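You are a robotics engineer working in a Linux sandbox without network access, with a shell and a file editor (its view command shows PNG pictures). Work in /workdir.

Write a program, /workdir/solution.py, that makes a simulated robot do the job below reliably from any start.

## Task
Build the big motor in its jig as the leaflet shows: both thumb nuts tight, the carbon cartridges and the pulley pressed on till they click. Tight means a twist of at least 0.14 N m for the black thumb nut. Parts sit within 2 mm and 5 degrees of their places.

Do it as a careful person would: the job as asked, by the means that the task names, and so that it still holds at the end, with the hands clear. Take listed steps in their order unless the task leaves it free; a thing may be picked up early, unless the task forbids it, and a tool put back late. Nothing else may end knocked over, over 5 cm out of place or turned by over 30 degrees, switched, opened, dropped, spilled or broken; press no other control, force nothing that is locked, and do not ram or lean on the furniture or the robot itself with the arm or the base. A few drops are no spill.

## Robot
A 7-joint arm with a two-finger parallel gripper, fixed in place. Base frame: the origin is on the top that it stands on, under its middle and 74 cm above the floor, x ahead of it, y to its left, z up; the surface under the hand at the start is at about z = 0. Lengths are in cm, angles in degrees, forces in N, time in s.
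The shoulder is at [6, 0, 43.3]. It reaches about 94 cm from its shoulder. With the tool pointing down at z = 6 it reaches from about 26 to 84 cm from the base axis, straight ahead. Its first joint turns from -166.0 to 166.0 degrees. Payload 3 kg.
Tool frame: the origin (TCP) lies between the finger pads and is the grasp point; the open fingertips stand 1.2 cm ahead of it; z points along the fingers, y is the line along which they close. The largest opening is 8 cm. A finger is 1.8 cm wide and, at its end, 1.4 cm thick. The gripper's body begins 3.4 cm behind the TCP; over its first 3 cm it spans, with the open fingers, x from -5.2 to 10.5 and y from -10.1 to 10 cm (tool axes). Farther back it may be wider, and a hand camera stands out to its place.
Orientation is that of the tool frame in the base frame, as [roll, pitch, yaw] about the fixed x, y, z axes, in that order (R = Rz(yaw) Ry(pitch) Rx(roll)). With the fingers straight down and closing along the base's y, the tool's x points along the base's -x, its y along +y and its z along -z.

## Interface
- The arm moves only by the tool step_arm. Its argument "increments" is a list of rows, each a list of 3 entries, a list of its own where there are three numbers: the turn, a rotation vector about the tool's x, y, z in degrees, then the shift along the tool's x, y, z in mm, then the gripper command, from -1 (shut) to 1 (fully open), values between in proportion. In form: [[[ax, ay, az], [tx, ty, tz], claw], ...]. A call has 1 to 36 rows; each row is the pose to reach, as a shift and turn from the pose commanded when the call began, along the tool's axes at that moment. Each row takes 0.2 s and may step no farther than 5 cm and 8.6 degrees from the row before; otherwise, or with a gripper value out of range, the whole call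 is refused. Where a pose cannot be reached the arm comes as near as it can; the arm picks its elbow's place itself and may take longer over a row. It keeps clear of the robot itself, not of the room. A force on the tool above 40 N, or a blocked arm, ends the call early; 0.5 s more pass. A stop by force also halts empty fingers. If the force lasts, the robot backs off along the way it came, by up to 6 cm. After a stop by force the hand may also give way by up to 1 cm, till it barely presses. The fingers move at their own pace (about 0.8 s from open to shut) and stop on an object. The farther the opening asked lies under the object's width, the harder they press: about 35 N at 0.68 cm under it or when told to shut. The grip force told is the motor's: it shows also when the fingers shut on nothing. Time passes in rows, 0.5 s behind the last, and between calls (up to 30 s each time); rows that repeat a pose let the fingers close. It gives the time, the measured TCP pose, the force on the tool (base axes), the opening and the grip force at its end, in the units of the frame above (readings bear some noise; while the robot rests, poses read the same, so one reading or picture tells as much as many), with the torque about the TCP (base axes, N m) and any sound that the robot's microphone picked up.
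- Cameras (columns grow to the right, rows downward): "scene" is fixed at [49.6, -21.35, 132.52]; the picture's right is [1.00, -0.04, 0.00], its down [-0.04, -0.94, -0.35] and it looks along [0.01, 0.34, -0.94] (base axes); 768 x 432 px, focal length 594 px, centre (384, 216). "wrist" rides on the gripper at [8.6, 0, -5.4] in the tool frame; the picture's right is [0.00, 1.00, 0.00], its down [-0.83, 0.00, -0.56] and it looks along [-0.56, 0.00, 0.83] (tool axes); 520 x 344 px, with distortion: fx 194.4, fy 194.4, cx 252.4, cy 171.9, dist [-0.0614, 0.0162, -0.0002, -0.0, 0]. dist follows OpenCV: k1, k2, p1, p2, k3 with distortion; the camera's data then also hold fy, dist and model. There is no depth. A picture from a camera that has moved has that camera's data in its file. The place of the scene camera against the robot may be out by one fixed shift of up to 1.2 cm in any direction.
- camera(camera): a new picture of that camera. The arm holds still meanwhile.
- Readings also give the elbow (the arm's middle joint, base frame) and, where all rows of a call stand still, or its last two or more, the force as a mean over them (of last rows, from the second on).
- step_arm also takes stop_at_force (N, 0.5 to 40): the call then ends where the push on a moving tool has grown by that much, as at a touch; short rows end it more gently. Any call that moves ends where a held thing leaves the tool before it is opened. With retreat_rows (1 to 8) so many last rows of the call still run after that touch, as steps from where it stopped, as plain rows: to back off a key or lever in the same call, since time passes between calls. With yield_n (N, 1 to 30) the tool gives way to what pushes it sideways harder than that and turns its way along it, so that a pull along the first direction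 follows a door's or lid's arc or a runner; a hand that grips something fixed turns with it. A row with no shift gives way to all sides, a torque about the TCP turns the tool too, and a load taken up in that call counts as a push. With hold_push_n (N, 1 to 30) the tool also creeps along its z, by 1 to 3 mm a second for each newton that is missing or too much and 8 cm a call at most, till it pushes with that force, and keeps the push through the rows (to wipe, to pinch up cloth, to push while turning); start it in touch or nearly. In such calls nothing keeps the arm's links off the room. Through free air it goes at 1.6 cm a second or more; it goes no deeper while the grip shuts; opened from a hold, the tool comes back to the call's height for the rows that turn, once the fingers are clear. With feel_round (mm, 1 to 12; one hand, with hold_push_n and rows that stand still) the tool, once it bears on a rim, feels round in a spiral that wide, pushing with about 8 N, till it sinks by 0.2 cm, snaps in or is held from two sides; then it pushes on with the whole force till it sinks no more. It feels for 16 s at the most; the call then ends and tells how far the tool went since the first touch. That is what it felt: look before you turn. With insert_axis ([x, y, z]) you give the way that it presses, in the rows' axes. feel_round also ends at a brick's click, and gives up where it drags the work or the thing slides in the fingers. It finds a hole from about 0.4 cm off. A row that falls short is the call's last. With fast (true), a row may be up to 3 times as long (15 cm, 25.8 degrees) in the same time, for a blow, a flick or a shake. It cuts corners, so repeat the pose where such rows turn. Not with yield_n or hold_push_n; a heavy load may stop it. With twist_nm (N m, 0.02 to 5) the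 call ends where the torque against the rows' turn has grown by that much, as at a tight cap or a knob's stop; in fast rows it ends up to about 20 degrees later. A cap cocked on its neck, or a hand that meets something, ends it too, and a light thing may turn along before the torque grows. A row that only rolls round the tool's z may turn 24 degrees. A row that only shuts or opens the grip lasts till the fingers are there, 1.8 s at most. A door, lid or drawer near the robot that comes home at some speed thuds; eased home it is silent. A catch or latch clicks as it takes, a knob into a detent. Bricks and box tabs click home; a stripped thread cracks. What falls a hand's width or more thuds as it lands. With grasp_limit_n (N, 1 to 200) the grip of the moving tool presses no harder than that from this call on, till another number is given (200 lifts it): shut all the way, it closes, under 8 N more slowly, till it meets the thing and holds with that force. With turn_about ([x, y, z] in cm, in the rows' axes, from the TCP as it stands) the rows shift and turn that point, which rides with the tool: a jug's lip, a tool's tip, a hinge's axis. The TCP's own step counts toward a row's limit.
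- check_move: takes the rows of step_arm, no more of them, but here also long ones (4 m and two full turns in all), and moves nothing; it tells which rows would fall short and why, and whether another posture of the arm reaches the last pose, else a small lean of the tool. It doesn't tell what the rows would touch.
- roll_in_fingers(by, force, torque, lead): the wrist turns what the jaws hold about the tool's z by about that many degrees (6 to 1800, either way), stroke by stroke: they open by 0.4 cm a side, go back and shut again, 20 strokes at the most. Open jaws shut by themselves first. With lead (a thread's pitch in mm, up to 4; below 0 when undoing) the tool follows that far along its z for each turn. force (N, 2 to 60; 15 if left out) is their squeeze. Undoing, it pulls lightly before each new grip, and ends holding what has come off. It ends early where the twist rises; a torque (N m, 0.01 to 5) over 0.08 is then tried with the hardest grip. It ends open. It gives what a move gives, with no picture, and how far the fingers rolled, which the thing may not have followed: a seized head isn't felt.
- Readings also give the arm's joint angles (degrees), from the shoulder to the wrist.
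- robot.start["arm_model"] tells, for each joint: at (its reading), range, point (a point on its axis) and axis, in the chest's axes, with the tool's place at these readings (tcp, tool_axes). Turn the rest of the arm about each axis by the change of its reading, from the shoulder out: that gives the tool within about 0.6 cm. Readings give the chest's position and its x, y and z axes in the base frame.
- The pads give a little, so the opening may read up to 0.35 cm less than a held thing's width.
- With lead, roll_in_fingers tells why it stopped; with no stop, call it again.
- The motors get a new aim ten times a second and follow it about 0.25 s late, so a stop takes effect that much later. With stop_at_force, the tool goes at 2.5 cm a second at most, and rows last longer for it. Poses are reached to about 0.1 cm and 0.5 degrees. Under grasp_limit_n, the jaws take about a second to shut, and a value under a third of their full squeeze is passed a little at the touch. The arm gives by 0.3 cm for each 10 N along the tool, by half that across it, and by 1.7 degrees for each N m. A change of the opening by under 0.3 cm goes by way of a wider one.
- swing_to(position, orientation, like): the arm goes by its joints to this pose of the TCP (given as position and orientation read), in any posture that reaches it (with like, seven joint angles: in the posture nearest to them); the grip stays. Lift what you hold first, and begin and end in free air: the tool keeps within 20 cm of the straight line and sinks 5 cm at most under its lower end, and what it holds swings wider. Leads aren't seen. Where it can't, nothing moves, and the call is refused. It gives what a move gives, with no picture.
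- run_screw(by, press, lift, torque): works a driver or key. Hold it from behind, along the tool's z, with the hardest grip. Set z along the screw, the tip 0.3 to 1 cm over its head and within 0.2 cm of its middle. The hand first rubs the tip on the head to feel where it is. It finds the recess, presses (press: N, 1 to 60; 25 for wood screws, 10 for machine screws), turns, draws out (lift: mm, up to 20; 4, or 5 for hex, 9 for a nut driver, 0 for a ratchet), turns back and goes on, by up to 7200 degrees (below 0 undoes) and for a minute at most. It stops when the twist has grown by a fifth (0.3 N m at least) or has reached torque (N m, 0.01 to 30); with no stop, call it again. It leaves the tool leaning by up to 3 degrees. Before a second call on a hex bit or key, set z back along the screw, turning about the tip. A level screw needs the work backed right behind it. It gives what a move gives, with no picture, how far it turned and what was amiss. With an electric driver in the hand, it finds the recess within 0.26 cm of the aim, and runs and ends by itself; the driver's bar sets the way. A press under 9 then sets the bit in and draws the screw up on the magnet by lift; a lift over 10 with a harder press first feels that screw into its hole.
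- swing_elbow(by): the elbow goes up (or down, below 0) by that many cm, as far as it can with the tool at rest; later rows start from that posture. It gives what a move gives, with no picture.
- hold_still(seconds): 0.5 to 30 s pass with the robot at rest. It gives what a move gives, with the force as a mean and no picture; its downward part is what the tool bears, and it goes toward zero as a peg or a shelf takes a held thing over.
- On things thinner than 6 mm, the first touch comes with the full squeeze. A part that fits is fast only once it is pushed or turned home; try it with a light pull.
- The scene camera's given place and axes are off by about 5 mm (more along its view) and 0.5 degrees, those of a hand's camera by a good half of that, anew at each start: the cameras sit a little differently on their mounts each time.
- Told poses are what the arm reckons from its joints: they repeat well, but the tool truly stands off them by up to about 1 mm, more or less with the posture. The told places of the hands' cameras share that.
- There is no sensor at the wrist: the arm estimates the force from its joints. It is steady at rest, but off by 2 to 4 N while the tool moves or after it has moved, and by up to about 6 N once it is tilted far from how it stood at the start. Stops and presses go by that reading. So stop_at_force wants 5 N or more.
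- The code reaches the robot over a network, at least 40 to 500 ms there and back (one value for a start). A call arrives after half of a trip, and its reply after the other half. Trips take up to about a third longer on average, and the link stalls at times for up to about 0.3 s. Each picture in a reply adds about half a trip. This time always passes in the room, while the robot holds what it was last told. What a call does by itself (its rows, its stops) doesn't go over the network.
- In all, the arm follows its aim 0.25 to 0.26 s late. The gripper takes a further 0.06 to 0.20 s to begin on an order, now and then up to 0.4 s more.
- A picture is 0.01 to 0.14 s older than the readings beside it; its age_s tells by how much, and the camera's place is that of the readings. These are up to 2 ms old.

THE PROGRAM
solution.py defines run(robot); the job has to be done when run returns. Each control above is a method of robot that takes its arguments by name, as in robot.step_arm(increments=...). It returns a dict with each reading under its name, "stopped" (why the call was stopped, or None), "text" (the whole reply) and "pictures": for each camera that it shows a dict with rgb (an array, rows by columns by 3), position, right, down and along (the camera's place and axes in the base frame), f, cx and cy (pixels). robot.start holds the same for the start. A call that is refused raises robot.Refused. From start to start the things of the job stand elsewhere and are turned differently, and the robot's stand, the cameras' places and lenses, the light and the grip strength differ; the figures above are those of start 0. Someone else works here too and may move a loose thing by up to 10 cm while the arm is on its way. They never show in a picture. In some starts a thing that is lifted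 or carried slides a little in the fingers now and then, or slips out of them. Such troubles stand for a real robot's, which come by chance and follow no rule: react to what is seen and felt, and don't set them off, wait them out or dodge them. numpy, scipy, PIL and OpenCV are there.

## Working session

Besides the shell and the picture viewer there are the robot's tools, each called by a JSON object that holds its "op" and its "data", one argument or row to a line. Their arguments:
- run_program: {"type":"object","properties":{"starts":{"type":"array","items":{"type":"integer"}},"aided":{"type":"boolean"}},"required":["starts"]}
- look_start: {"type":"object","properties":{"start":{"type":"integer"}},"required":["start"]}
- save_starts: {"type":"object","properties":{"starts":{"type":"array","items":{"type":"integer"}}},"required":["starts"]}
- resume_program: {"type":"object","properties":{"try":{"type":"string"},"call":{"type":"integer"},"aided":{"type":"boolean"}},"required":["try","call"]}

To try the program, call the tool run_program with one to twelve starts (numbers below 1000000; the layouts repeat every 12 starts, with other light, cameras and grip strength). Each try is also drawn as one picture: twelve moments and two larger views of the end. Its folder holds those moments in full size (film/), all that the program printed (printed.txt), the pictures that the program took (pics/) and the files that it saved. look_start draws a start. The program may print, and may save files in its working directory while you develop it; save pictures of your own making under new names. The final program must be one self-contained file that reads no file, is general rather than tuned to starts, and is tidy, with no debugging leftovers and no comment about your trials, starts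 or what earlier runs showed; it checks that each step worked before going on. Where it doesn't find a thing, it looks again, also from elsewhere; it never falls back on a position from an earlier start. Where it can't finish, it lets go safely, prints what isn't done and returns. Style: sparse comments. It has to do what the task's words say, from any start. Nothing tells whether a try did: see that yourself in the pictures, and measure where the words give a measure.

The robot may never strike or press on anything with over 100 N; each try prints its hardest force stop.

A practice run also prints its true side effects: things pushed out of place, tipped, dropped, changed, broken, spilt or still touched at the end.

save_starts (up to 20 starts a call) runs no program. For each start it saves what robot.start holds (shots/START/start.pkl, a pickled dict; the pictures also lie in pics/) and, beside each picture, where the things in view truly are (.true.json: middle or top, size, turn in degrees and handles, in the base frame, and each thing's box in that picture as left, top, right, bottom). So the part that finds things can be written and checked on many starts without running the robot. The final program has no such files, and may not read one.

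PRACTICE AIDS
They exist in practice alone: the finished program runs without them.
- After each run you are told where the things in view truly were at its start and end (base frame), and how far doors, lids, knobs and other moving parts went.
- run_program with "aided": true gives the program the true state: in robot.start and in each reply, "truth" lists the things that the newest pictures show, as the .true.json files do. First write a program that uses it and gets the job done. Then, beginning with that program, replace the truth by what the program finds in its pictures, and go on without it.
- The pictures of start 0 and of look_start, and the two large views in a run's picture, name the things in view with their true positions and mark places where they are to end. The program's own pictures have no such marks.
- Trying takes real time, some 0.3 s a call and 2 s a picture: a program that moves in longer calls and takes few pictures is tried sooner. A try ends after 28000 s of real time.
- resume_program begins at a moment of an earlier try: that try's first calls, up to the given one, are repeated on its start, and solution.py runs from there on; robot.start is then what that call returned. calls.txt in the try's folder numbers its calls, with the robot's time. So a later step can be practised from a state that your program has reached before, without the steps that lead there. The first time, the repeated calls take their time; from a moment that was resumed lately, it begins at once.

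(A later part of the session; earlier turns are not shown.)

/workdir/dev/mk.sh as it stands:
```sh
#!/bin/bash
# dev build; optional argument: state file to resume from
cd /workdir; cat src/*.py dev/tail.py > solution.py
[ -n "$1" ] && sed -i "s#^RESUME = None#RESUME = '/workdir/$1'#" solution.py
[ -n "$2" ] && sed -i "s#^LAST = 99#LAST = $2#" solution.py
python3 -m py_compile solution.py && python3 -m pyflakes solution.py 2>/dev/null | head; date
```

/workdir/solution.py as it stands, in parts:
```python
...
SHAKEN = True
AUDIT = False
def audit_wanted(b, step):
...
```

```bash
cd /workdir; cut -c1-170 runs/034_start101/log.txt | grep -v "anchor\|slide"
```

```text
STEP 3 armature call 164 t 300.60 cpu 0.94 MB 105 [-2, 24, 34, 126, -32, 46, -25] #-1
 found armature [44.46 24.20 3.99] 76.98 0.29 #1
 verify 97 [-0.03 -0.00 -0.02] 0.32 [-0.03 0.01 0.39] 0.34 [-0.03 0.01 0.75] 0.32 q [-0.27 0.52] #2
 verify 141 [0.02 0.10 0.02] 0.43 [0.03 0.09 0.37] 0.44 [0.01 0.07 0.83] 0.36 q [-0.36 0.65] #3
 verify 137 [0.00 0.05 -0.02] 0.32 [-0.02 0.06 0.40] 0.31 [0.02 0.01 0.82] 0.19 q [-0.23 0.70] #4
 verify 149 [0.00 0.01 -0.01] 0.34 [0.03 -0.00 0.35] 0.32 [-0.04 -0.00 0.84] 0.30 q [-0.15 0.67] #5
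 verify 143 [-0.02 0.04 -0.03] 0.29 [-0.01 0.06 0.39] 0.27 [0.04 0.03 0.81] 0.22 q [-0.15 0.67] #6
 exam [-0.22 -0.92 -0.01] tilt 76.97 q 0.22 h 0.46 0.46 273 last [0.00 -0.00 -0.00] #7
  study 0.45 0.40 0.47 0.57 True 28 #8
 exam [0.77 0.52 -0.44] tilt 69.27 q 0.47 h 0.47 0.50 263 last [0.03 0.01 0.00] #8
  study 0.44 0.38 0.69 0.76 True 28 #9
 exam [0.09 0.01 -0.16] tilt 64.46 q 0.50 h 0.69 0.66 283 last [-0.01 -0.01 -0.00] #9
 plan False w 0.80 ov 1.59 lean -7.54 2.38 lean 5.00 0.23 [40.88 2.90 1.16] #9
  study 0.41 0.36 0.65 0.73 True 28 #10
 exam [0.06 0.03 -0.03] tilt 64.25 q 0.50 h 0.65 0.61 363 last [0.04 0.01 -0.02] #10
 grip [-0.04 0.03 0.00] 0.76 0.80 [-2.20 1.10 -1.00] #10
 inhand 0.86 0.43 [0.02 0.05 0.12] [0.01 -1.87 -0.26] w 0.74 #11
 put [0.05 0.09 -0.09] [-1.60 0.80 -1.80] #11
 verify 0 [0.00 0.00 0.00] 0.00 [0.00 0.00 0.40] 0.00 [0.00 0.00 0.80] 0.00 q [0.00 0.00] #12
 verify 153 [-0.02 -0.01 0.03] 0.32 [0.02 -0.02 0.35] 0.32 [0.02 -0.02 0.76] 0.28 q [-0.34 0.65] #13
 verify 142 [-0.02 0.07 0.00] 0.35 [-0.04 0.06 0.38] 0.35 [-0.05 0.08 0.80] 0.32 q [-0.30 0.71] #14
 verify 145 [0.01 -0.01 0.00] 0.29 [0.04 -0.00 0.37] 0.32 [0.02 -0.01 0.76] 0.25 q [-0.27 0.64] #15
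 verify 142 [-0.03 0.01 -0.02] 0.31 [-0.06 -0.00 0.35] 0.31 [0.00 0.00 0.78] 0.23 q [-0.30 0.65] #16

   cand [51.35 23.08 4.97] 28.03 4.73 0.49 0.66 503 True 
   cand [51.34 23.09 5.16] 28.03 4.92 0.49 0.50 526 True 
   cand [51.82 22.27 4.57] 5.24 3.92 0.49 0.43 457 True 
   cand [51.35 22.79 4.62] 85.84 2.87 0.19 0.32 529 True #20
 hunt [51.35 23.08 4.97] 28.03 0.49 0.66 #20
 verify 120 [0.03 0.05 0.03] 0.60 [-0.08 0.02 0.35] 0.67 [-0.12 0.06 0.66] 0.62 q [0.51 0.68] #21
  study 0.43 0.38 0.78 0.83 True 2 #22
 exam [0.13 -0.01 0.23] tilt 27.82 q 0.39 h 0.78 0.78 121 last [-0.00 -0.00 0.00] #22
  study 0.34 0.17 0.71 0.89 True 28 #23
 exam [-0.10 -0.03 -0.27] tilt 26.74 q 0.44 h 0.71 0.72 141 last [-0.01 -0.00 0.00] #23
  study 0.33 0.18 0.70 0.86 True 28 #24
 exam [-0.05 -0.01 0.03] tilt 27.28 q 0.50 h 0.70 0.73 91 last [-0.01 -0.02 0.00] #24
 plan True w 0.77 ov 1.20 lean 27.28 3.99 lean 0.00 0.56 [51.01 25.52 2.78] #24
  study 0.41 0.26 0.70 0.86 True 2 #25
 exam [0.02 0.02 0.01] tilt 27.10 q 0.50 h 0.70 0.68 138 last [0.00 0.01 0.00] #25
 grip [-0.03 -0.05 0.01] 0.76 0.77 [-3.00 0.60 1.20] #25
 inhand 1.50 0.90 [0.05 -0.01 -0.01] [0.61 0.23 0.27] w 0.76 #26
 inhand 1.41 0.84 [0.02 0.00 -0.02] [0.18 0.08 -0.24] w 0.76 #27
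  drop 0.31 #27
 inhand 1.42 0.87 [0.00 0.00 -0.01] [0.02 -0.15 -0.02] w 0.76 #28
  down? 0.06 0.30 #28
 verify 112 [-0.00 0.05 0.04] 0.78 [-0.06 0.04 0.25] 0.76 [-0.03 0.04 0.77] 0.53 q [0.49 0.63] #29
STEP 3 armature call 273 t 539.30 cpu 53.19 MB 223 [6, 24, 19, 135, -20, 22, 42] #29
 exam [-0.00 0.00 -0.10] tilt 77.00 q 0.39 h 0.52 0.53 317 last [-0.00 0.01 0.00] #30
  study 0.52 0.47 0.59 0.57 False 28 #31
 exam [0.03 -0.02 0.01] tilt 77.01 q 0.48 h 0.52 0.50 284 last [0.01 -0.00 -0.00] #31
 plan True w 0.80 ov 2.15 lean 41.01 3.51 lean -36.00 2.88 [51.01 25.52 2.03] #31
  study 0.51 0.46 0.61 0.59 False 28 #32
 exam [0.01 0.05 -0.03] tilt 76.94 q 0.49 h 0.51 0.56 307 last [0.01 0.03 -0.00] #32
 grip [-0.03 0.02 -0.05] 0.77 0.80 [-3.70 -1.10 1.60] #32
 inhand 1.16 0.60 [-0.01 0.04 -0.04] [0.06 -1.04 -0.40] w 0.76 #33
 inhand 1.21 0.62 [0.04 0.00 -0.07] [0.03 -0.22 -0.15] w 0.76 #34
  stop 0.06 [-2.00 1.40 -0.60] #34
 inhand 1.11 0.53 [0.04 0.01 -0.04] [-0.04 0.77 0.22] w 0.76 #35
  down? 0.05 0.20 #35
 verify 233 [-0.00 -0.07 0.05] 0.83 [-0.00 -0.05 0.32] 0.51 [-0.02 0.00 0.85] 0.33 q [0.47 0.61] #36
STEP 4 spacer call 306 t 608.90 cpu 69.78 MB 223 [-29, 41, 45, 144, -18, -12, -47] #36
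 exam [-0.04 -0.06 0.01] tilt 0.01 q 0.67 h 0.52 0.52 52 last [-0.00 -0.00 -0.00] #37
 plan True w 1.28 ov 0.76 lean 0.01 1.25 lean 0.00 1.82 [51.01 25.52 7.78] #37
  study 0.54 0.52 0.62 0.60 False 28 #38
 exam [-0.02 0.05 0.00] tilt 0.01 q 0.67 h 0.54 0.57 69 last [-0.00 0.02 0.00] #38
 grip [0.00 0.07 0.04] 1.22 1.28 [-0.90 -0.40 2.00] #38
 inhand 1.00 0.76 [-0.07 0.07 -0.02] [0.07 -0.03 0.00] w 1.15 #39
 shaft [0.00 0.00 0.00] #39
  stop -0.04 [-2.10 1.20 2.10] #39
 inhand 0.97 0.57 [-0.07 -0.01 -0.02] [-0.05 -0.00 0.00] w 1.15 #40
  down? -0.05 0.20 #40
 verify 50 [0.02 -0.00 0.01] 0.48 [-0.00 -0.02 0.34] 0.52 [0.02 0.00 0.81] 0.44 q [0.40 0.29] #41
STEP 5 housing call 327 t 649.60 cpu 74.93 MB 223 [32, 24, -2, 133, 3, 23, -22] #41
 exam [0.09 0.04 -0.04] tilt 0.15 q 0.52 h 0.62 0.62 281 last [-0.00 0.00 -0.00] #42
 plan True w 5.30 ov 1.20 lean -0.15 0.01 lean 0.00 1.83 [51.01 25.52 3.83] #42
  study 0.66 0.64 0.65 0.63 False 2 #43
 exam [-0.02 -0.00 -0.03] tilt 0.21 q 0.54 h 0.66 0.69 279 last [-0.00 -0.00 -0.00] #43
 grip [0.00 0.02 0.01] 5.18 5.30 [-0.60 -1.50 0.10] #43
 inhand 1.12 0.62 [-0.05 0.01 -0.00] [0.08 0.12 0.01] w 5.18 #44
 inhand 1.12 0.50 [0.00 -0.00 0.00] [0.16 0.14 0.00] w 5.18 #45
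  stop -0.01 [-2.40 -0.20 -1.30] #45
 inhand 1.17 0.55 [-0.00 -0.00 -0.00] [-0.07 -0.07 0.08] w 5.18 #46
  down? -0.06 0.20 #46
 verify 169 [0.02 0.02 -0.11] 0.77 [-0.02 -0.05 0.26] 0.53 [0.01 -0.01 0.70] 0.39 q [0.27 0.19] #47
STEP 6 end plate call 354 t 700.50 cpu 83.38 MB 223 [28, 24, 1, 133, 0, 23, -31] #47
 exam [0.03 0.03 -0.05] tilt 0.20 q 0.87 h 0.77 0.77 426 last [-0.00 -0.00 -0.00] #48
 plan True w 5.40 ov 1.72 lean -0.20 0.34 lean -0.00 5.38 [51.01 25.52 8.38] #48
  study 0.75 0.70 0.74 0.69 False 2 #49
 exam [-0.06 -0.03 0.01] tilt 0.31 q 0.86 h 0.75 0.80 570 last [-0.01 -0.01 0.01] #49
 grip [0.07 0.01 0.05] 5.38 5.40 [-2.60 -0.80 0.50] #49
 inhand 1.15 0.60 [-0.00 -0.04 -0.03] [0.27 -0.11 0.14] w 5.38 #50
 inhand 1.23 0.67 [-0.00 -0.00 0.00] [0.00 0.02 0.06] w 5.38 #51
  stop 0.09 [-2.40 -1.40 1.10] #51
 inhand 1.34 0.78 [-0.00 0.00 0.00] [0.21 -0.05 -0.02] w 5.38 #52
  down? 0.08 0.20 #52
 verify 399 [0.01 0.01 0.04] 0.71 [0.00 0.01 0.07] 0.71 [0.04 0.01 0.72] 0.31 q [0.84 0.29] #53
END call 381 cpu 98.57 MB 223 #53
```

```bash
cd /workdir; dev/mk.sh; sed -i 's/^AUDIT = False/AUDIT = True/' solution.py; python3 -m py_compile solution.py; grep -n "^AUDIT\|^SHAKEN\|^RESUME\|^LAST" solution.py
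```

```text
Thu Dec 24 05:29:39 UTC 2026
2660:SHAKEN = False
2661:AUDIT = True
2675:RESUME = None
2676:LAST = 99
```

{"op": "run_program", "data": {
  "starts": [108,109,110,111,112,113,114,115,116,117,118,119]
}}

```text
start 108: the program ran to its end; ended at 2267 s after 1296 calls; force stops 1, the hardest at 40 N; side effects: none; picture: runs/035_start108/film.png
truly, at the start (base frame, cm): red pole piece middle [25.6, 30.2, 3.9], turned -120.0 degrees; blue pole piece middle [48.7, 18.0, 3.9], turned -174.0 degrees; ball bearing middle [33.5, 21.0, 3.0], turned 0.0 degrees; ball bearing middle [58.5, 21.0, 3.0], turned 0.0 degrees; armature middle [42.2, 44.2, 7.3], turned -89.0 degrees; steel motor housing middle [21.6, 40.0, 4.8], turned 43.0 degrees; brass spacer middle [25.6, 18.0, 2.6], turned -11.0 degrees; motor end plate middle [33.2, 37.3, 2.5], turned 56.0 degrees; white impeller middle [64.4, 45.8, 2.7], turned -91.0 degrees; black thumb nut middle [68.0, 15.2, 1.0], turned -94.0 degrees; black thumb nut middle [56.6, 45.6, 2.5], turned -115.0 degrees; carbon cartridge middle [56.4, 28.0, 3.3], turned -33.0 degrees; carbon cartridge middle [66.6, 41.2, 3.3], turned -4.0 degrees; brass pulley middle [84.2, 19.5, 0.7], turned -113.0 degrees; motor end bell middle [46.0, 25.5, 6.2], turned 0.0 degrees; big motor board middle [46.0, 32.5, 2.6], turned 0.0 degrees
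truly, at the end (base frame, cm): steel motor housing middle [46.0, 25.5, 5.4], turned -6.0 degrees; motor end plate middle [46.0, 25.5, 9.1], turned 0.0 degrees; white impeller middle [46.0, 25.5, 11.0], turned -131.0 degrees; black thumb nut middle [49.3, 25.5, 10.1], turned 129.0 degrees; black thumb nut middle [42.7, 25.5, 10.1], turned 107.0 degrees; carbon cartridge middle [46.0, 23.5, 9.3], turned 9.0 degrees; brass pulley middle [46.0, 25.5, 12.6], turned -63.0 degrees; motor end bell middle [46.0, 25.5, 6.2], turned 0.0 degrees; big motor board middle [46.0, 32.5, 2.6], turned 0.0 degrees; leaflet middle [40.0, 60.5, 13.3], turned 0.0 degrees
The red pole piece isn't in its place any more.
red pole piece: the fingers missed the red pole piece.
red pole piece: the red pole piece can't be gripped where it is.
red pole piece: the red pole piece can't be gripped where it is.
The blue pole piece isn't in its place any more.
red pole piece: the fingers missed the red pole piece.
The motor is built.

start 109: the program ran to its end; ended at 1192 s after 664 calls; force stops 0; side effects: none; picture: runs/035_start109/film.png
truly, at the start (base frame, cm): red pole piece middle [47.3, 7.0, 0.6], turned -3.0 degrees; ball bearing middle [33.5, 16.0, 3.0], turned 0.0 degrees; ball bearing middle [58.5, 16.0, 3.0], turned 0.0 degrees; armature middle [27.9, 33.4, 7.3], turned -147.0 degrees; steel motor housing middle [34.5, 8.1, 3.0], turned 43.0 degrees; brass spacer middle [37.9, 25.3, 2.6], turned -167.0 degrees; motor end plate middle [49.0, 33.5, 2.5], turned 165.0 degrees; white impeller middle [57.3, 8.5, 0.9], turned 135.0 degrees; black thumb nut middle [56.5, 40.7, 2.5], turned 79.0 degrees; black thumb nut middle [79.5, 24.2, 2.5], turned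 32.0 degrees; carbon cartridge middle [40.8, 27.8, 3.3], turned 142.0 degrees; carbon cartridge middle [55.7, 22.3, 3.3], turned 23.0 degrees; brass pulley middle [73.9, 36.4, 2.5], turned 97.0 degrees; leaflet middle [43.4, 56.4, 13.3], turned 0.0 degrees; big motor board middle [46.0, 27.5, 2.6], turned 0.0 degrees; motor end bell middle [46.0, 20.5, 6.2], turned 0.0 degrees
truly, at the end (base frame, cm): steel motor housing middle [46.0, 20.5, 5.4], turned 38.0 degrees; motor end plate middle [46.1, 20.4, 9.1], turned 0.0 degrees; white impeller middle [46.1, 20.4, 11.0], turned 108.0 degrees; black thumb nut middle [42.7, 20.5, 10.1], turned -61.0 degrees; black thumb nut middle [49.3, 20.5, 10.1], turned -29.0 degrees; carbon cartridge middle [46.1, 18.4, 9.3], turned 64.0 degrees; brass pulley middle [46.1, 20.4, 12.6], turned 97.0 degrees; motor end bell middle [46.0, 20.5, 6.2], turned 0.0 degrees; big motor board middle [46.0, 27.5, 2.6], turned 0.0 degrees; leaflet middle [43.4, 56.4, 13.3], turned 0.0 degrees
The motor is built.

start 110: the program ran to its end; ended at 1030 s after 599 calls; force stops 0; side effects: none; picture: runs/035_start110/film.png
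truly, at the start (base frame, cm): red pole piece middle [43.2, 25.4, 3.9], turned -3.0 degrees; blue pole piece middle [20.2, 28.5, 3.9], turned 142.0 degrees; ball bearing middle [38.5, 11.0, 3.0], turned 0.0 degrees; ball bearing middle [63.5, 11.0, 3.0], turned 0.0 degrees; armature middle [63.0, 4.5, 5.5], turned 79.0 degrees; steel motor housing middle [30.2, 11.4, 4.8], turned -44.0 degrees; brass spacer middle [50.7, 3.4, 0.8], turned 82.0 degrees; motor end plate middle [59.6, 28.9, 2.5], turned 2.0 degrees; white impeller middle [74.8, 14.3, 2.7], turned -41.0 degrees; black thumb nut middle [42.0, 3.5, 0.7], turned -108.0 degrees; black thumb nut middle [86.8, 14.4, 2.5], turned -23.0 degrees; carbon cartridge middle [48.4, 9.5, 3.3], turned 78.0 degrees; carbon cartridge middle [58.0, 9.1, 3.3], turned -105.0 degrees; brass pulley middle [46.5, 4.1, 0.7], turned 10.0 degrees
truly, at the end (base frame, cm): steel motor housing middle [51.0, 15.5, 5.4], turned -23.0 degrees; motor end plate middle [51.1, 15.5, 9.1], turned -1.0 degrees; white impeller middle [51.0, 15.5, 11.0], turned -63.0 degrees; black thumb nut middle [47.7, 15.5, 10.1], turned 137.0 degrees; black thumb nut middle [54.3, 15.5, 10.1], turned -95.0 degrees; carbon cartridge middle [51.0, 13.4, 9.3], turned -105.0 degrees; brass pulley middle [51.0, 15.5, 12.6], turned -1.0 degrees; motor end bell middle [51.0, 15.5, 6.2], turned 0.0 degrees; big motor board middle [51.0, 22.5, 2.6], turned 0.0 degrees; leaflet middle [44.5, 51.0, 13.3], turned -1.0 degrees
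The motor is built.

start 111: the program ran to its end; ended at 1145 s after 657 calls; force stops 0; side effects: none; picture: runs/035_start111/film.png
truly, at the start (base frame, cm): red pole piece middle [38.0, 7.4, 2.1], turned 147.0 degrees; blue pole piece middle [32.8, 30.1, 3.9], turned 62.0 degrees; ball bearing middle [38.5, 16.0, 3.0], turned 0.0 degrees; ball bearing middle [63.5, 16.0, 3.0], turned 0.0 degrees; armature middle [16.6, 31.0, 7.3], turned 44.0 degrees; steel motor housing middle [40.8, 34.7, 4.8], turned 82.0 degrees; brass spacer middle [23.4, 9.9, 0.8], turned 98.0 degrees; motor end plate middle [78.7, 37.7, 2.5], turned 46.0 degrees; white impeller middle [86.6, 23.2, 2.7], turned 145.0 degrees; black thumb nut middle [71.9, 19.0, 2.5], turned 42.0 degrees; black thumb nut middle [85.0, 13.2, 2.5], turned -2.0 degrees; carbon cartridge middle [50.4, 15.2, 3.3], turned 155.0 degrees; carbon cartridge middle [80.1, 22.8, 3.3], turned 96.0 degrees; brass pulley middle [50.7, 7.6, 0.7], turned 43.0 degrees; leaflet middle [42.3, 54.9, 13.3], turned 0.0 degrees; big motor board middle [51.0, 27.5, 2.6], turned 0.0 degrees
truly, at the end (base frame, cm): steel motor housing middle [51.0, 20.5, 5.4], turned 52.0 degrees; motor end plate middle [51.0, 20.4, 9.1], turned 0.0 degrees; white impeller middle [51.1, 20.5, 11.0], turned 177.0 degrees; black thumb nut middle [47.7, 20.5, 10.1], turned -78.0 degrees; black thumb nut middle [54.3, 20.5, 10.1], turned -43.0 degrees; carbon cartridge middle [51.0, 18.4, 9.3], turned 128.0 degrees; brass pulley middle [51.0, 20.5, 12.6], turned 63.0 degrees; motor end bell middle [51.0, 20.5, 6.2], turned 0.0 degrees; big motor board middle [51.0, 27.5, 2.6], turned 0.0 degrees; leaflet middle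 [42.3, 54.9, 13.3], turned 0.0 degrees
The motor is built.

start 112: the program ran to its end; ended at 1639 s after 751 calls; force stops 0; side effects: none; picture: runs/035_start112/film.png
truly, at the start (base frame, cm): red pole piece middle [31.8, 19.7, 3.9], turned -21.0 degrees; blue pole piece middle [24.9, 30.7, 3.9], turned 24.0 degrees; ball bearing middle [38.5, 16.0, 3.0], turned 0.0 degrees; ball bearing middle [63.5, 16.0, 3.0], turned 0.0 degrees; armature middle [37.6, 30.5, 7.3], turned -155.0 degrees; steel motor housing middle [33.0, 8.8, 3.0], turned 174.0 degrees; brass spacer middle [45.3, 34.5, 2.6], turned 123.0 degrees; motor end plate middle [63.9, 33.8, 2.5], turned -87.0 degrees; white impeller middle [54.7, 9.3, 0.9], turned -18.0 degrees; black thumb nut middle [47.1, 29.9, 2.5], turned -150.0 degrees; black thumb nut middle [78.4, 7.9, 0.7], turned -158.0 degrees; carbon cartridge middle [52.1, 33.5, 3.3], turned -130.0 degrees; carbon cartridge middle [76.0, 35.5, 3.3], turned 30.0 degrees; brass pulley middle [80.8, 33.0, 2.5], turned 18.0 degrees; motor end bell middle [51.0, 20.5, 6.2], turned 0.0 degrees; big motor board middle [51.0, 27.5, 2.6], turned 0.0 degrees
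truly, at the end (base frame, cm): steel motor housing middle [51.0, 20.5, 5.4], turned -169.0 degrees; motor end plate middle [51.1, 20.5, 9.1], turned -180.0 degrees; white impeller middle [51.1, 20.5, 11.0], turned -53.0 degrees; black thumb nut middle [47.7, 20.5, 10.1], turned 99.0 degrees; black thumb nut middle [54.3, 20.5, 10.1], turned -120.0 degrees; carbon cartridge middle [51.1, 18.4, 9.3], turned 61.0 degrees; brass pulley middle [51.1, 20.5, 12.6], turned 58.0 degrees; motor end bell middle [51.0, 20.5, 6.2], turned 0.0 degrees; big motor board middle [51.0, 27.5, 2.6], turned 0.0 degrees; leaflet middle [45.0, 55.5, 13.3], turned 0.0 degrees
The blue pole piece isn't in its place any more.
housing: the armature slipped out of the fingers.
The motor is built.

start 113: the program ran to its end; ended at 1028 s after 565 calls; force stops 0; side effects: none; picture: runs/035_start113/film.png
truly, at the start (base frame, cm): red pole piece middle [23.4, 25.8, 3.9], turned 45.0 degrees; blue pole piece middle [43.4, 39.1, 3.9], turned 117.0 degrees; ball bearing middle [38.5, 21.0, 3.0], turned 0.0 degrees; ball bearing middle [63.5, 21.0, 3.0], turned 0.0 degrees; armature middle [27.0, 16.9, 7.3], turned 72.0 degrees; steel motor housing middle [21.9, 37.0, 4.8], turned 98.0 degrees; brass spacer middle [51.9, 19.3, 2.6], turned 164.0 degrees; motor end plate middle [73.0, 30.4, 2.5], turned -93.0 degrees; white impeller middle [86.9, 20.5, 2.7], turned -168.0 degrees; black thumb nut middle [56.5, 39.9, 2.5], turned 61.0 degrees; black thumb nut middle [56.2, 34.5, 2.5], turned -4.0 degrees; carbon cartridge middle [49.2, 44.8, 3.3], turned 46.0 degrees; carbon cartridge middle [47.4, 37.2, 3.3], turned 138.0 degrees; brass pulley middle [56.2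, 16.8, 2.5], turned 71.0 degrees; leaflet middle [41.4, 60.3, 13.3], turned 1.0 degrees; big motor board middle [51.0, 32.5, 2.6], turned 0.0 degrees
truly, at the end (base frame, cm): steel motor housing middle [51.0, 25.5, 5.4], turned 56.0 degrees; motor end plate middle [51.1, 25.4, 9.1], turned 180.0 degrees; white impeller middle [51.1, 25.4, 11.0], turned -137.0 degrees; black thumb nut middle [54.3, 25.5, 10.1], turned -66.0 degrees; black thumb nut middle [47.7, 25.5, 10.1], turned -64.0 degrees; carbon cartridge middle [51.1, 23.4, 9.3], turned 46.0 degrees; brass pulley middle [51.1, 25.4, 12.6], turned -1.0 degrees; motor end bell middle [51.0, 25.5, 6.2], turned 0.0 degrees; big motor board middle [51.0, 32.5, 2.6], turned 0.0 degrees; leaflet middle [41.4, 60.3, 13.3], turned 1.0 degrees
The motor is built.

start 114: the program ran to its end; ended at 1298 s after 653 calls; force stops 0; side effects: none; picture: runs/035_start114/film.png
truly, at the start (base frame, cm): red pole piece middle [64.6, 15.0, 2.1], turned -47.0 degrees; blue pole piece middle [22.1, 11.5, 0.6], turned -15.0 degrees; ball bearing middle [38.5, 21.0, 3.0], turned 0.0 degrees; ball bearing middle [63.5, 21.0, 3.0], turned 0.0 degrees; armature middle [39.3, 13.5, 5.5], turned -167.0 degrees; steel motor housing middle [56.9, 11.3, 2.6], turned 0.0 degrees; brass spacer middle [17.4, 35.5, 2.6], turned 18.0 degrees; motor end plate middle [39.8, 35.7, 2.5], turned -172.0 degrees; white impeller middle [73.9, 45.5, 2.7], turned 17.0 degrees; black thumb nut middle [51.6, 33.8, 2.5], turned 0.0 degrees; black thumb nut middle [81.7, 15.1, 0.7], turned 4.0 degrees; carbon cartridge middle [53.7, 39.6, 3.3], turned 74.0 degrees; carbon cartridge middle [66.4, 31.8, 3.3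], turned 127.0 degrees; brass pulley middle [58.4, 35.6, 2.5], turned 169.0 degrees; leaflet middle [45.0, 60.5, 13.3], turned 0.0 degrees
truly, at the end (base frame, cm): steel motor housing middle [51.0, 25.5, 5.4], turned 171.0 degrees; motor end plate middle [51.1, 25.4, 9.1], turned 180.0 degrees; white impeller middle [51.1, 25.4, 11.0], turned 26.0 degrees; black thumb nut middle [47.7, 25.5, 10.1], turned 79.0 degrees; black thumb nut middle [54.3, 25.5, 10.1], turned -103.0 degrees; carbon cartridge middle [51.1, 23.4, 9.3], turned 148.0 degrees; brass pulley middle [51.1, 25.4, 12.6], turned 148.0 degrees; motor end bell middle [51.0, 25.5, 6.2], turned 0.0 degrees; big motor board middle [51.0, 32.5, 2.6], turned 0.0 degrees; leaflet middle [45.0, 60.5, 13.3], turned 0.0 degrees
The motor is built.

start 115: the program ran to its end; ended at 1469 s after 772 calls; force stops 0; side effects: none; picture: runs/035_start115/film.png
truly, at the start (base frame, cm): red pole piece middle [18.1, 28.8, 3.9], turned -62.0 degrees; blue pole piece middle [32.2, 14.0, 2.1], turned 136.0 degrees; ball bearing middle [38.5, 21.0, 3.0], turned 0.0 degrees; ball bearing middle [63.5, 21.0, 3.0], turned 0.0 degrees; armature middle [23.8, 24.6, 7.3], turned 177.0 degrees; steel motor housing middle [46.7, 39.1, 4.8], turned 135.0 degrees; brass spacer middle [40.9, 39.7, 2.6], turned -77.0 degrees; motor end plate middle [72.7, 39.4, 2.5], turned -55.0 degrees; white impeller middle [74.0, 11.2, 0.9], turned -83.0 degrees; black thumb nut middle [73.7, 25.3, 2.5], turned -70.0 degrees; black thumb nut middle [64.7, 41.7, 2.5], turned 74.0 degrees; carbon cartridge middle [59.6, 24.9, 3.3], turned -119.0 degrees; carbon cartridge middle [80.8, 36.9, 3.3],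 turned -170.0 degrees; brass pulley middle [57.4, 12.9, 0.7], turned -147.0 degrees; leaflet middle [44.2, 60.4, 13.3], turned 2.0 degrees; big motor board middle [51.0, 32.5, 2.6], turned 0.0 degrees
truly, at the end (base frame, cm): steel motor housing middle [51.0, 25.5, 5.4], turned 106.0 degrees; motor end plate middle [51.1, 25.4, 9.1], turned 179.0 degrees; white impeller middle [51.1, 25.4, 11.0], turned -101.0 degrees; black thumb nut middle [54.3, 25.5, 10.1], turned 179.0 degrees; black thumb nut middle [47.7, 25.5, 10.1], turned -71.0 degrees; carbon cartridge middle [51.1, 23.4, 9.3], turned -110.0 degrees; brass pulley middle [51.1, 25.4, 12.6], turned -137.0 degrees; motor end bell middle [51.0, 25.5, 6.2], turned 0.0 degrees; big motor board middle [51.0, 32.5, 2.6], turned 0.0 degrees; leaflet middle [44.2, 60.4, 13.3], turned 2.0 degrees
The red pole piece isn't in its place any more.
The motor is built.

start 116: the program ran to its end; ended at 2143 s after 1079 calls; force stops 1, the hardest at 40 N; side effects: none; picture: runs/035_start116/film.png
truly, at the start (base frame, cm): red pole piece middle [29.5, -6.9, 1.5], turned -134.0 degrees; blue pole piece middle [45.0, -19.5, 3.9], turned 179.0 degrees; ball bearing middle [35.0, -5.3, 3.0], turned -45.0 degrees; ball bearing middle [52.7, -23.0, 3.0], turned -45.0 degrees; armature middle [29.5, 20.2, 7.3], turned -140.0 degrees; steel motor housing middle [41.3, 9.9, 4.8], turned -2.0 degrees; brass spacer middle [28.1, 7.3, 2.6], turned -140.0 degrees; motor end plate middle [58.1, -9.4, 2.5], turned -135.0 degrees; white impeller middle [52.3, -4.7, 2.7], turned -27.0 degrees; black thumb nut middle [62.3, -38.4, 2.5], turned -136.0 degrees; black thumb nut middle [68.7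, -2.1, 2.5], turned -22.0 degrees; carbon cartridge middle [64.1, -11.8, 3.3], turned -152.0 degrees; carbon cartridge middle [76.2, -26.2, 3.3], turned 13.0 degrees; brass pulley middle [78.1, -34.2, 0.7], turned -40.0 degrees; leaflet middle [62.9, 22.8, 13.3], turned -44.0 degrees; big motor board middle [52.0, -6.0, 2.6], turned -45.0 degrees
truly, at the end (base frame, cm): steel motor housing middle [47.0, -11.0, 5.4], turned -46.0 degrees; motor end plate middle [47.0, -11.0, 9.1], turned 135.0 degrees; white impeller middle [47.0, -11.0, 11.0], turned 67.0 degrees; black thumb nut middle [49.4, -13.3, 10.1], turned 143.0 degrees; black thumb nut middle [44.7, -8.6, 10.1], turned -158.0 degrees; carbon cartridge middle [45.6, -12.4, 9.3], turned 36.0 degrees; brass pulley middle [47.0, -11.0, 12.6], turned 44.0 degrees; motor end bell middle [47.0, -11.0, 6.2], turned -45.0 degrees; big motor board middle [52.0, -6.0, 2.6], turned -45.0 degrees; leaflet middle [62.9, 22.8, 13.3], turned -44.0 degrees
The red pole piece isn't in its place any more.
red pole piece: the fingers missed the red pole piece.
red pole piece: the fingers missed the red pole piece.
red pole piece: the arm didn't get there (stopped in row 6: the force on the tool passed its limit at 40 N (the readings are from after the stop); the commanded pose is now the measured one).
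The motor is built.

start 117: the program ran to its end; ended at 1081 s after 633 calls; force stops 0; side effects: none; picture: runs/035_start117/film.png
truly, at the start (base frame, cm): red pole piece middle [26.7, 8.8, 3.9], turned -70.0 degrees; blue pole piece middle [42.6, -1.0, 3.9], turned 55.0 degrees; ball bearing middle [35.0, -5.3, 3.0], turned -45.0 degrees; ball bearing middle [52.7, -23.0, 3.0], turned -45.0 degrees; armature middle [40.3, 11.7, 7.3], turned 117.0 degrees; steel motor housing middle [54.3, -1.8, 4.8], turned 45.0 degrees; motor end plate middle [69.6, -26.7, 3.1], turned -59.0 degrees; white impeller middle [42.5, -17.2, 2.7], turned 74.0 degrees; black thumb nut middle [75.1, -32.7, 2.5], turned 163.0 degrees; black thumb nut middle [54.4, -37.8, 0.7], turned -75.0 degrees; carbon cartridge middle [54.7, -14.3, 3.3], turned -159.0 degrees; carbon cartridge middle [57.6, -23.2, 3.3], turned 77.0 degrees; brass pulley middle [79.7, -21.0, 2.5], turned -40.0 degrees; motor end bell middle [47.0, -11.0, 6.2], turned -45.0 degrees; big motor board middle [52.0, -6.0, 2.6], turned -45.0 degrees; leaflet middle [66.2, 18.6, 13.3], turned -44.0 degrees
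truly, at the end (base frame, cm): steel motor housing middle [47.0, -11.0, 5.4], turned 30.0 degrees; motor end plate middle [47.0, -11.0, 9.1], turned -45.0 degrees; white impeller middle [47.0, -11.0, 11.0], turned 27.0 degrees; black thumb nut middle [49.3, -13.3, 10.1], turned 68.0 degrees; black thumb nut middle [44.7, -8.6, 10.1], turned 161.0 degrees; carbon cartridge middle [45.6, -12.5, 9.3], turned 101.0 degrees; brass pulley middle [47.0, -11.0, 12.6], turned -48.0 degrees; motor end bell middle [47.0, -11.0, 6.2], turned -45.0 degrees; big motor board middle [52.0, -6.0, 2.6], turned -45.0 degrees; leaflet middle [66.2, 18.6, 13.3], turned -44.0 degrees
The motor is built.

start 118: the program ran to its end; ended at 1461 s after 699 calls; force stops 0; side effects: none; picture: runs/035_start118/film.png
truly, at the start (base frame, cm): red pole piece middle [26.0, 36.7, 3.9], turned -11.0 degrees; blue pole piece middle [26.2, 29.0, 3.9], turned -167.0 degrees; ball bearing middle [33.5, 21.0, 3.0], turned 0.0 degrees; ball bearing middle [58.5, 21.0, 3.0], turned 0.0 degrees; armature middle [35.7, 39.9, 7.3], turned 95.0 degrees; steel motor housing middle [48.9, 42.9, 4.8], turned -63.0 degrees; brass spacer middle [37.3, 27.6, 2.6], turned -67.0 degrees; motor end plate middle [72.3, 34.7, 2.5], turned 88.0 degrees; white impeller middle [46.4, 31.9, 2.7], turned 176.0 degrees; black thumb nut middle [61.0, 17.4, 2.5], turned -103.0 degrees; black thumb nut middle [84.4, 22.7, 0.7], turned -156.0 degrees; carbon cartridge middle [41.9, 43.3, 3.3], turned -68.0 degrees; carbon cartridge middle [80.3, 20.7, 3.3], turned -162.0 degrees; brass pulley middle [67.3, 15.1, 0.7], turned -116.0 degrees; motor end bell middle [46.0, 25.5, 6.2], turned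 0.0 degrees
truly, at the end (base frame, cm): steel motor housing middle [46.0, 25.5, 5.4], turned -90.0 degrees; motor end plate middle [46.1, 25.5, 9.1], turned 179.0 degrees; white impeller middle [46.0, 25.5, 11.0], turned -112.0 degrees; black thumb nut middle [42.7, 25.5, 10.1], turned -175.0 degrees; black thumb nut middle [49.3, 25.5, 10.1], turned 173.0 degrees; carbon cartridge middle [46.0, 23.5, 9.3], turned -132.0 degrees; brass pulley middle [46.0, 25.5, 12.6], turned -127.0 degrees; motor end bell middle [46.0, 25.5, 6.2], turned 0.0 degrees; big motor board middle [46.0, 32.5, 2.6], turned 0.0 degrees; leaflet middle [40.0, 60.5, 13.3], turned 0.0 degrees
end plate: the end plate slipped out of the fingers.
upper bearing: the ball bearing slipped out of the fingers.
The motor is built.

start 119: the program ran to its end; ended at 1172 s after 669 calls; force stops 0; side effects: none; picture: runs/035_start119/film.png
truly, at the start (base frame, cm): red pole piece middle [28.6, 12.0, 3.9], turned 6.0 degrees; blue pole piece middle [38.2, 28.6, 3.9], turned 143.0 degrees; ball bearing middle [38.5, 11.0, 3.0], turned 0.0 degrees; ball bearing middle [63.5, 11.0, 3.0], turned 0.0 degrees; armature middle [33.2, 0.4, 2.2], turned 140.0 degrees; steel motor housing middle [26.7, 22.3, 4.8], turned -124.0 degrees; brass spacer middle [19.1, 25.6, 2.6], turned 127.0 degrees; motor end plate middle [56.3, 33.8, 2.5], turned 176.0 degrees; white impeller middle [86.9, 18.1, 2.7], turned -127.0 degrees; black thumb nut middle [58.9, 14.9, 2.5], turned 36.0 degrees; black thumb nut middle [45.9, 4.9, 0.7], turned -64.0 degrees; carbon cartridge middle [44.2, 12.7, 3.3], turned 1.0 degrees; carbon cartridge middle [78.3, 23.4, 3.3], turned -98.0 degrees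; brass pulley middle [63.3, 4.1, 0.7], turned 167.0 degrees
truly, at the end (base frame, cm): steel motor housing middle [51.0, 15.5, 5.4], turned -160.0 degrees; motor end plate middle [51.1, 15.4, 9.1], turned 0.0 degrees; white impeller middle [51.1, 15.5, 11.0], turned -112.0 degrees; black thumb nut middle [47.7, 15.5, 10.1], turned -35.0 degrees; black thumb nut middle [54.3, 15.5, 10.1], turned 171.0 degrees; carbon cartridge middle [51.1, 13.4, 9.3], turned -68.0 degrees; brass pulley middle [51.0, 15.4, 12.6], turned 158.0 degrees; motor end bell middle [51.0, 15.5, 6.2], turned 0.0 degrees; big motor board middle [51.0, 22.5, 2.6], turned 0.0 degrees; leaflet middle [40.6, 50.6, 13.3], turned 2.0 degrees
The motor is built.
```

```bash
cd /workdir; for d in runs/035_*; do echo "== $d"; awk '/^STEP 5/{c++; if(c>1) exit; on=1; next} on && /^ verify/{print} on && /^ (exam|plan)/{exit}' $d/log.txt | sed -E 's/\[[-0-9. ]*\] ([0-9.]+) /\1 /g' | cut -c1-80 | tr '\n' ';'; echo; done
```

```text
== runs/035_start108
 verify 49 0.79 0.76 0.43 q [0.22 0.21] #47; verify 60 0.68 0.69 0.48 q [0.07 0.14] #48; verify 9 0.60 0.48 0.57 q [-0.05 0.00] #49; verify 51 0.58 0.60 0.41 q [-0.06 0.08] #50;
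== runs/035_start109
 verify 49 0.69 0.69 0.58 q [0.33 0.24] #54; verify 54 0.65 0.68 0.54 q [0.01 0.13] #55; verify 11 0.61 0.55 0.57 q [-0.08 0.00] #56; verify 40 0.71 0.68 0.56 q [0.14 0.16] #57; verify 49 0.79 0.81 0.77 q [0.22 0.22] #58; verify 52 0.69 0.67 0.48 q [0.09 0.09] #59;
== runs/035_start110
 verify 55 0.71 0.61 0.64 q [0.31 0.25] #47; verify 11 0.54 0.51 0.49 q [-0.07 0.00] #48; verify 45 0.70 0.71 0.51 q [0.04 0.16] #49; verify 15 0.06 0.07 0.32 q [-0.29 0.00] #50; verify 81 0.79 0.71 0.62 q [0.49 0.34] #51;
== runs/035_start111
 verify 48 0.67 0.57 0.40 q [0.33 0.24] #50; verify 58 0.77 0.74 0.55 q [0.11 0.14] #51; verify 11 0.52 0.52 0.53 q [-0.07 0.00] #52; verify 62 0.77 0.71 0.52 q [-0.05 0.08] #53;
== runs/035_start112
 verify 56 0.63 0.65 0.52 q [0.29 0.22] #47;
== runs/035_start113
 verify 54 0.77 0.76 0.54 q [0.35 0.25] #48; verify 17 0.53 0.50 0.58 q [-0.04 0.01] #49; verify 85 0.82 0.81 0.61 q [-0.04 0.12] #50;
== runs/035_start114
 verify 56 0.76 0.78 0.55 q [0.43 0.27] #59; verify 15 0.73 0.65 0.55 q [-0.04 0.01] #60; verify 50 0.76 0.78 0.51 q [-0.02 0.13] #61;
== runs/035_start115
 verify 43 0.67 0.59 0.50 q [0.18 0.20] #47; verify 51 0.73 0.63 0.50 q [0.03 0.15] #48; verify 9 0.59 0.55 0.54 q [-0.07 0.00] #49; verify 40 0.72 0.68 0.55 q [0.03 0.14] #50; verify 9 0.00 0.06 0.39 q [-0.20 0.00] #51; verify 47 0.62 0.61 0.53 q [0.00 0.07] #52; verify 0 0.00 0.00 0.46 q [-0.18 0.00] #53;
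== runs/035_start116
 verify 41 0.70 0.80 0.60 q [-0.13 0.07] #60; verify 55 0.66 0.65 0.53 q [0.06 0.14] #61; verify 11 0.57 0.55 0.58 q [-0.07 0.00] #62; verify 55 0.70 0.71 0.59 q [0.07 0.17] #63;
== runs/035_start117
 verify 53 0.79 0.81 0.51 q [0.42 0.29] #50; verify 21 0.53 0.46 0.53 q [0.05 0.02] #51; verify 43 0.82 0.60 0.60 q [0.09 0.19] #52; verify 82 0.68 0.63 0.55 q [0.10 0.13] #53;
== runs/035_start118
 verify 58 0.62 0.57 0.53 q [0.30 0.24] #49; verify 8 0.40 0.40 0.42 q [-0.06 0.00] #50; verify 49 0.77 0.62 0.48 q [0.17 0.21] #51; verify 12 0.55 0.59 0.57 q [-0.23 0.00] #52; verify 76 0.32 0.27 0.45 q [-0.03 0.06] #53; verify 78 0.56 0.59 0.56 q [-0.07 0.05] #54;
== runs/035_start119
 verify 56 0.70 0.62 0.59 q [0.32 0.24] #48; verify 10 0.50 0.56 0.47 q [-0.06 0.00] #49; verify 33 0.56 0.61 0.46 q [-0.05 0.13] #50; verify 15 0.51 0.40 0.47 q [-0.34 0.00] #51; verify 67 0.76 0.66 0.57 q [0.55 0.30] #52;
```

```bash
cd /workdir; awk '/^STEP 5/{on=1} /^STEP 3/{if(on) exit} on' runs/035_start116/log.txt | grep -v "anchor\|slide\|verify" | cut -c1-200
```

```text
STEP 5 housing call 270 t 546.30 cpu 118.06 MB 270 [-25, 15, 10, 147, -57, 25, -47] #59
 plan False w 1.28 ov 0.76 lean 0.00 1.82 lean 0.00 0.00 [40.71 -23.72 -0.03] #63
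 grip [0.01 -0.02 0.02] 1.23 1.28 [1.60 0.90 0.30] #63
 inhand 1.17 0.78 [-0.01 -0.00 -0.05] [0.03 -2.42 0.01] w 1.23 #64
 put [-0.01 0.00 0.10] [1.50 1.20 -1.40] #64
 plan False w 0.80 ov 1.99 lean -36.00 2.89 lean 41.00 3.51 [40.70 -35.39 1.15] #64
 grip [-0.00 -0.04 0.06] 0.78 0.80 [2.80 0.70 -0.10] #64
 inhand 0.97 0.39 [0.04 -0.01 -0.09] [-0.07 -0.90 0.33] w 0.78 #65
 put [0.00 -0.03 -0.13] [1.00 3.20 -2.30] #65

   cand [48.06 -9.88 4.91] 0.37 4.07 0.56 0.71 447 True 
   cand [48.06 -9.88 4.96] 0.86 4.11 0.57 0.70 464 True 
   cand [47.81 -9.34 5.44] 31.38 2.98 0.35 0.45 454 True 
   cand [48.80 -9.89 5.48] 30.14 2.90 0.33 0.44 447 True #69
 hunt [48.06 -9.88 4.91] 0.37 0.56 0.71 #69
 exam [0.08 0.98 -1.03] tilt 0.02 q 0.42 h 0.53 0.53 84 last [-0.00 -0.00 0.00] #70
 plan True w 0.77 ov 1.04 lean -0.02 1.09 lean 0.00 0.21 [47.07 -10.99 2.77] #70
  study 0.50 0.17 0.49 0.18 False 2 #71
 exam [1.23 -1.99 -0.02] tilt 0.01 q 0.11 h 0.50 0.55 90 last [-0.02 0.02 -0.00] #71

   cand [48.08 -9.91 4.93] 0.56 3.36 0.50 0.70 427 True 
   cand [48.07 -9.92 4.92] 0.44 3.29 0.49 0.68 423 True 
   cand [47.85 -9.33 5.37] 28.72 2.73 0.33 0.47 453 True 
   cand [49.12 -9.86 4.97] 27.89 2.40 0.27 0.50 447 True #85
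 hunt [48.08 -9.91 4.93] 0.56 0.50 0.70 #85
 exam [0.93 0.20 -1.05] tilt 0.01 q 0.36 h 0.57 0.57 88 last [-0.00 -0.00 -0.00] #86
  study 0.50 0.43 0.57 0.53 True 28 #87
 exam [2.18 -0.50 2.15] tilt 89.14 q 0.54 h 0.57 0.65 71 last [-0.02 -0.01 -0.00] #87
  study 0.48 0.36 0.48 0.38 False 28 #88
 exam [0.13 0.13 -0.12] tilt 89.98 q 0.43 h 0.48 0.44 107 last [0.00 0.01 0.00] #88
 plan False w 0.77 ov 1.28 lean 48.81 8.50 lean -42.00 3.65 [31.16 -20.01 -0.03] #88
  study 0.41 0.28 0.42 0.28 False 28 #89
 exam [0.03 0.01 0.02] tilt 89.97 q 0.40 h 0.41 0.32 122 last [0.03 0.02 -0.00] #89
 grip [0.02 -0.01 -0.01] 0.00 0.77 [3.20 2.40 -0.90] #89
TROUBLE the fingers missed the red pole piece 797.50  [-54.0, 59.1, 33.4, 99.8, -6.4, 71.9, 21.1] #89
STEP 2 red pole piece call 388 t 803.70 cpu 185.96 MB 292 [-59, 47, 40, 105, -3, 78, 23] #89
 exam [1.73 -2.20 0.01] tilt 90.00 q 0.38 h 0.45 0.45 101 last [0.00 -0.00 -0.00] #91
  study 0.41 0.26 0.47 0.30 True 28 #92
 exam [0.81 -0.88 -0.00] tilt 90.00 q 0.41 h 0.41 0.41 115 last [-0.00 -0.01 -0.00] #92
  study 0.40 0.18 0.44 0.21 False 28 #93
 exam [-0.02 -0.03 0.01] tilt 89.99 q 0.27 h 0.40 0.45 107 last [0.00 -0.02 0.00] #93
 weak 0.40 0.27 #93
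 exam [-0.44 1.30 -0.01] tilt 90.00 q 0.39 h 0.52 0.52 113 last [0.01 -0.00 0.00] #102
  study 0.38 0.13 0.46 0.12 True 2 #103
 exam [0.47 2.41 0.13] tilt 90.01 q 0.16 h 0.38 0.42 100 last [0.00 -0.00 -0.00] #103
  study 0.36 0.23 0.38 0.26 True 28 #104
 exam [-1.61 2.90 -0.12] tilt 90.00 q 0.44 h 0.36 0.50 79 last [0.02 0.03 0.00] #104
 plan False w 4.20 ov 0.84 lean 45.00 6.66 lean -30.00 3.03 [31.71 -20.45 2.37] #104
  study 0.36 0.15 0.37 0.17 False 28 #105
 exam [0.02 0.02 -0.01] tilt 89.99 q 0.30 h 0.36 0.34 134 last [-0.02 0.01 -0.00] #105
 grip [0.02 0.02 -0.02] 0.00 4.20 [2.60 3.70 1.40] #105
TROUBLE the fingers missed the red pole piece 924.90  [-3.4, 42.0, 3.8, 118.4, -35.0, 61.9, -13.0] #105
STEP 2 red pole piece call 447 t 930.90 cpu 221.36 MB 292 [-4, 29, 5, 124, -32, 69, -18] #105
 exam [-2.05 2.12 -0.01] tilt 90.00 q 0.27 h 0.52 0.53 115 last [0.01 -0.01 0.00] #124
  study 0.49 0.43 0.49 0.45 False 28 #125
 exam [-0.47 0.39 -0.05] tilt 90.00 q 0.63 h 0.49 0.52 77 last [-0.02 -0.02 -0.00] #125
 plan False w 0.77 ov 1.08 lean 42.95 6.95 lean -48.00 5.33 [31.16 -20.01 -0.03] #125
  study 0.46 0.31 0.47 0.39 True 28 #126
 exam [-2.32 -1.48 -0.32] tilt 60.57 q 0.45 h 0.47 0.48 134 last [-0.00 -0.00 -0.00] #126
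 plan False w 0.77 ov 1.16 lean 24.17 7.06 lean -42.00 3.65 [31.16 -20.01 -0.03] #126
  study 0.38 0.33 0.43 0.33 True 28 #127
 exam [2.30 1.51 0.36] tilt 89.99 q 0.57 h 0.38 0.31 189 last [0.01 -0.01 0.00] #127
 plan False w 0.77 ov 1.08 lean 42.97 6.67 lean -48.00 5.33 [31.16 -20.01 -0.03] #127
   STOPPED stops so far: 1, the hardest at 40 N | stopped in row 6: the force on the tool passed its limit at 40 N (the readings are from after the stop); the commanded pose is now the measured one #1
TROUBLE the arm didn't get there (stopped in row 6: the force on the tool passed its limit at 40 N (the readings are from after the stop); the commanded pose is now the measured one) 1050.40 stops so 
STEP 2 red pole piece call 516 t 1056.10 cpu 243.94 MB 294 [78, 51, -65, 162, -10, -16, -102] #127
  study 0.41 0.11 0.49 0.21 False 2 #147
 exam [-2.52 -3.02 -2.06] tilt 0.01 q 0.07 h 0.41 0.42 115 last [-0.01 0.00 -0.00] #147

   cand [48.13 -9.85 4.97] 1.27 3.57 0.54 0.70 457 True 
   cand [48.10 -9.85 5.02] 0.78 3.59 0.53 0.64 443 True 
   cand [47.92 -9.43 5.53] 28.65 2.80 0.33 0.43 471 True 
   cand [48.93 -9.85 5.40] 30.80 2.50 0.28 0.47 407 True #161
 hunt [48.13 -9.85 4.97] 1.27 0.54 0.70 #161
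 exam [1.81 -0.35 1.00] tilt 90.00 q 0.44 h 0.50 0.51 85 last [-0.00 -0.00 0.00] #162
  study 0.45 0.23 0.46 0.21 True 28 #163
 exam [-0.51 0.35 -2.07] tilt 0.02 q 0.21 h 0.45 0.42 131 last [0.00 0.00 -0.00] #163
  study 0.48 0.31 0.47 0.29 False 28 #164
 exam [1.57 -0.38 2.07] tilt 90.00 q 0.32 h 0.48 0.63 74 last [-0.00 0.00 0.00] #164
 plan False w 0.77 ov 0.84 lean 48.78 7.83 lean -42.00 3.65 [31.16 -20.01 -0.03] #164
  study 0.43 0.21 0.53 0.38 True 28 #165
 exam [-2.51 1.05 -1.29] tilt 10.86 q 0.38 h 0.53 0.48 150 last [0.00 -0.00 0.00] #165
 plan True w 0.77 ov 1.04 lean -11.25 1.43 lean -6.00 0.62 [47.07 -10.99 2.77] #165
  study 0.54 0.48 0.73 1.08 True 28 #166
 exam [-0.46 -0.73 0.28] tilt 0.64 q 0.58 h 0.73 0.74 147 last [-0.02 0.00 0.00] #166
 plan True w 0.77 ov 1.20 lean -0.64 0.73 lean 0.00 0.58 [47.07 -10.99 2.77] #166
  study 0.55 0.48 0.74 1.08 True 28 #167
 exam [0.03 0.01 -0.00] tilt 0.34 q 0.57 h 0.74 0.74 147 last [0.01 -0.01 0.00] #167
 grip [0.03 0.00 -0.01] 0.78 0.77 [1.20 1.60 -1.10] #167
 inhand 1.40 0.93 [0.03 0.01 -0.02] [-0.17 0.81 -1.57] w 0.78 #168
 inhand 1.25 0.85 [0.04 0.00 -0.02] [-0.04 0.05 -0.33] w 0.78 #169
  drop 0.31 #169
 inhand 1.31 0.85 [0.02 0.02 -0.00] [-0.33 0.17 -0.10] w 0.76 #170
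  down? 0.04 0.30 #170
```

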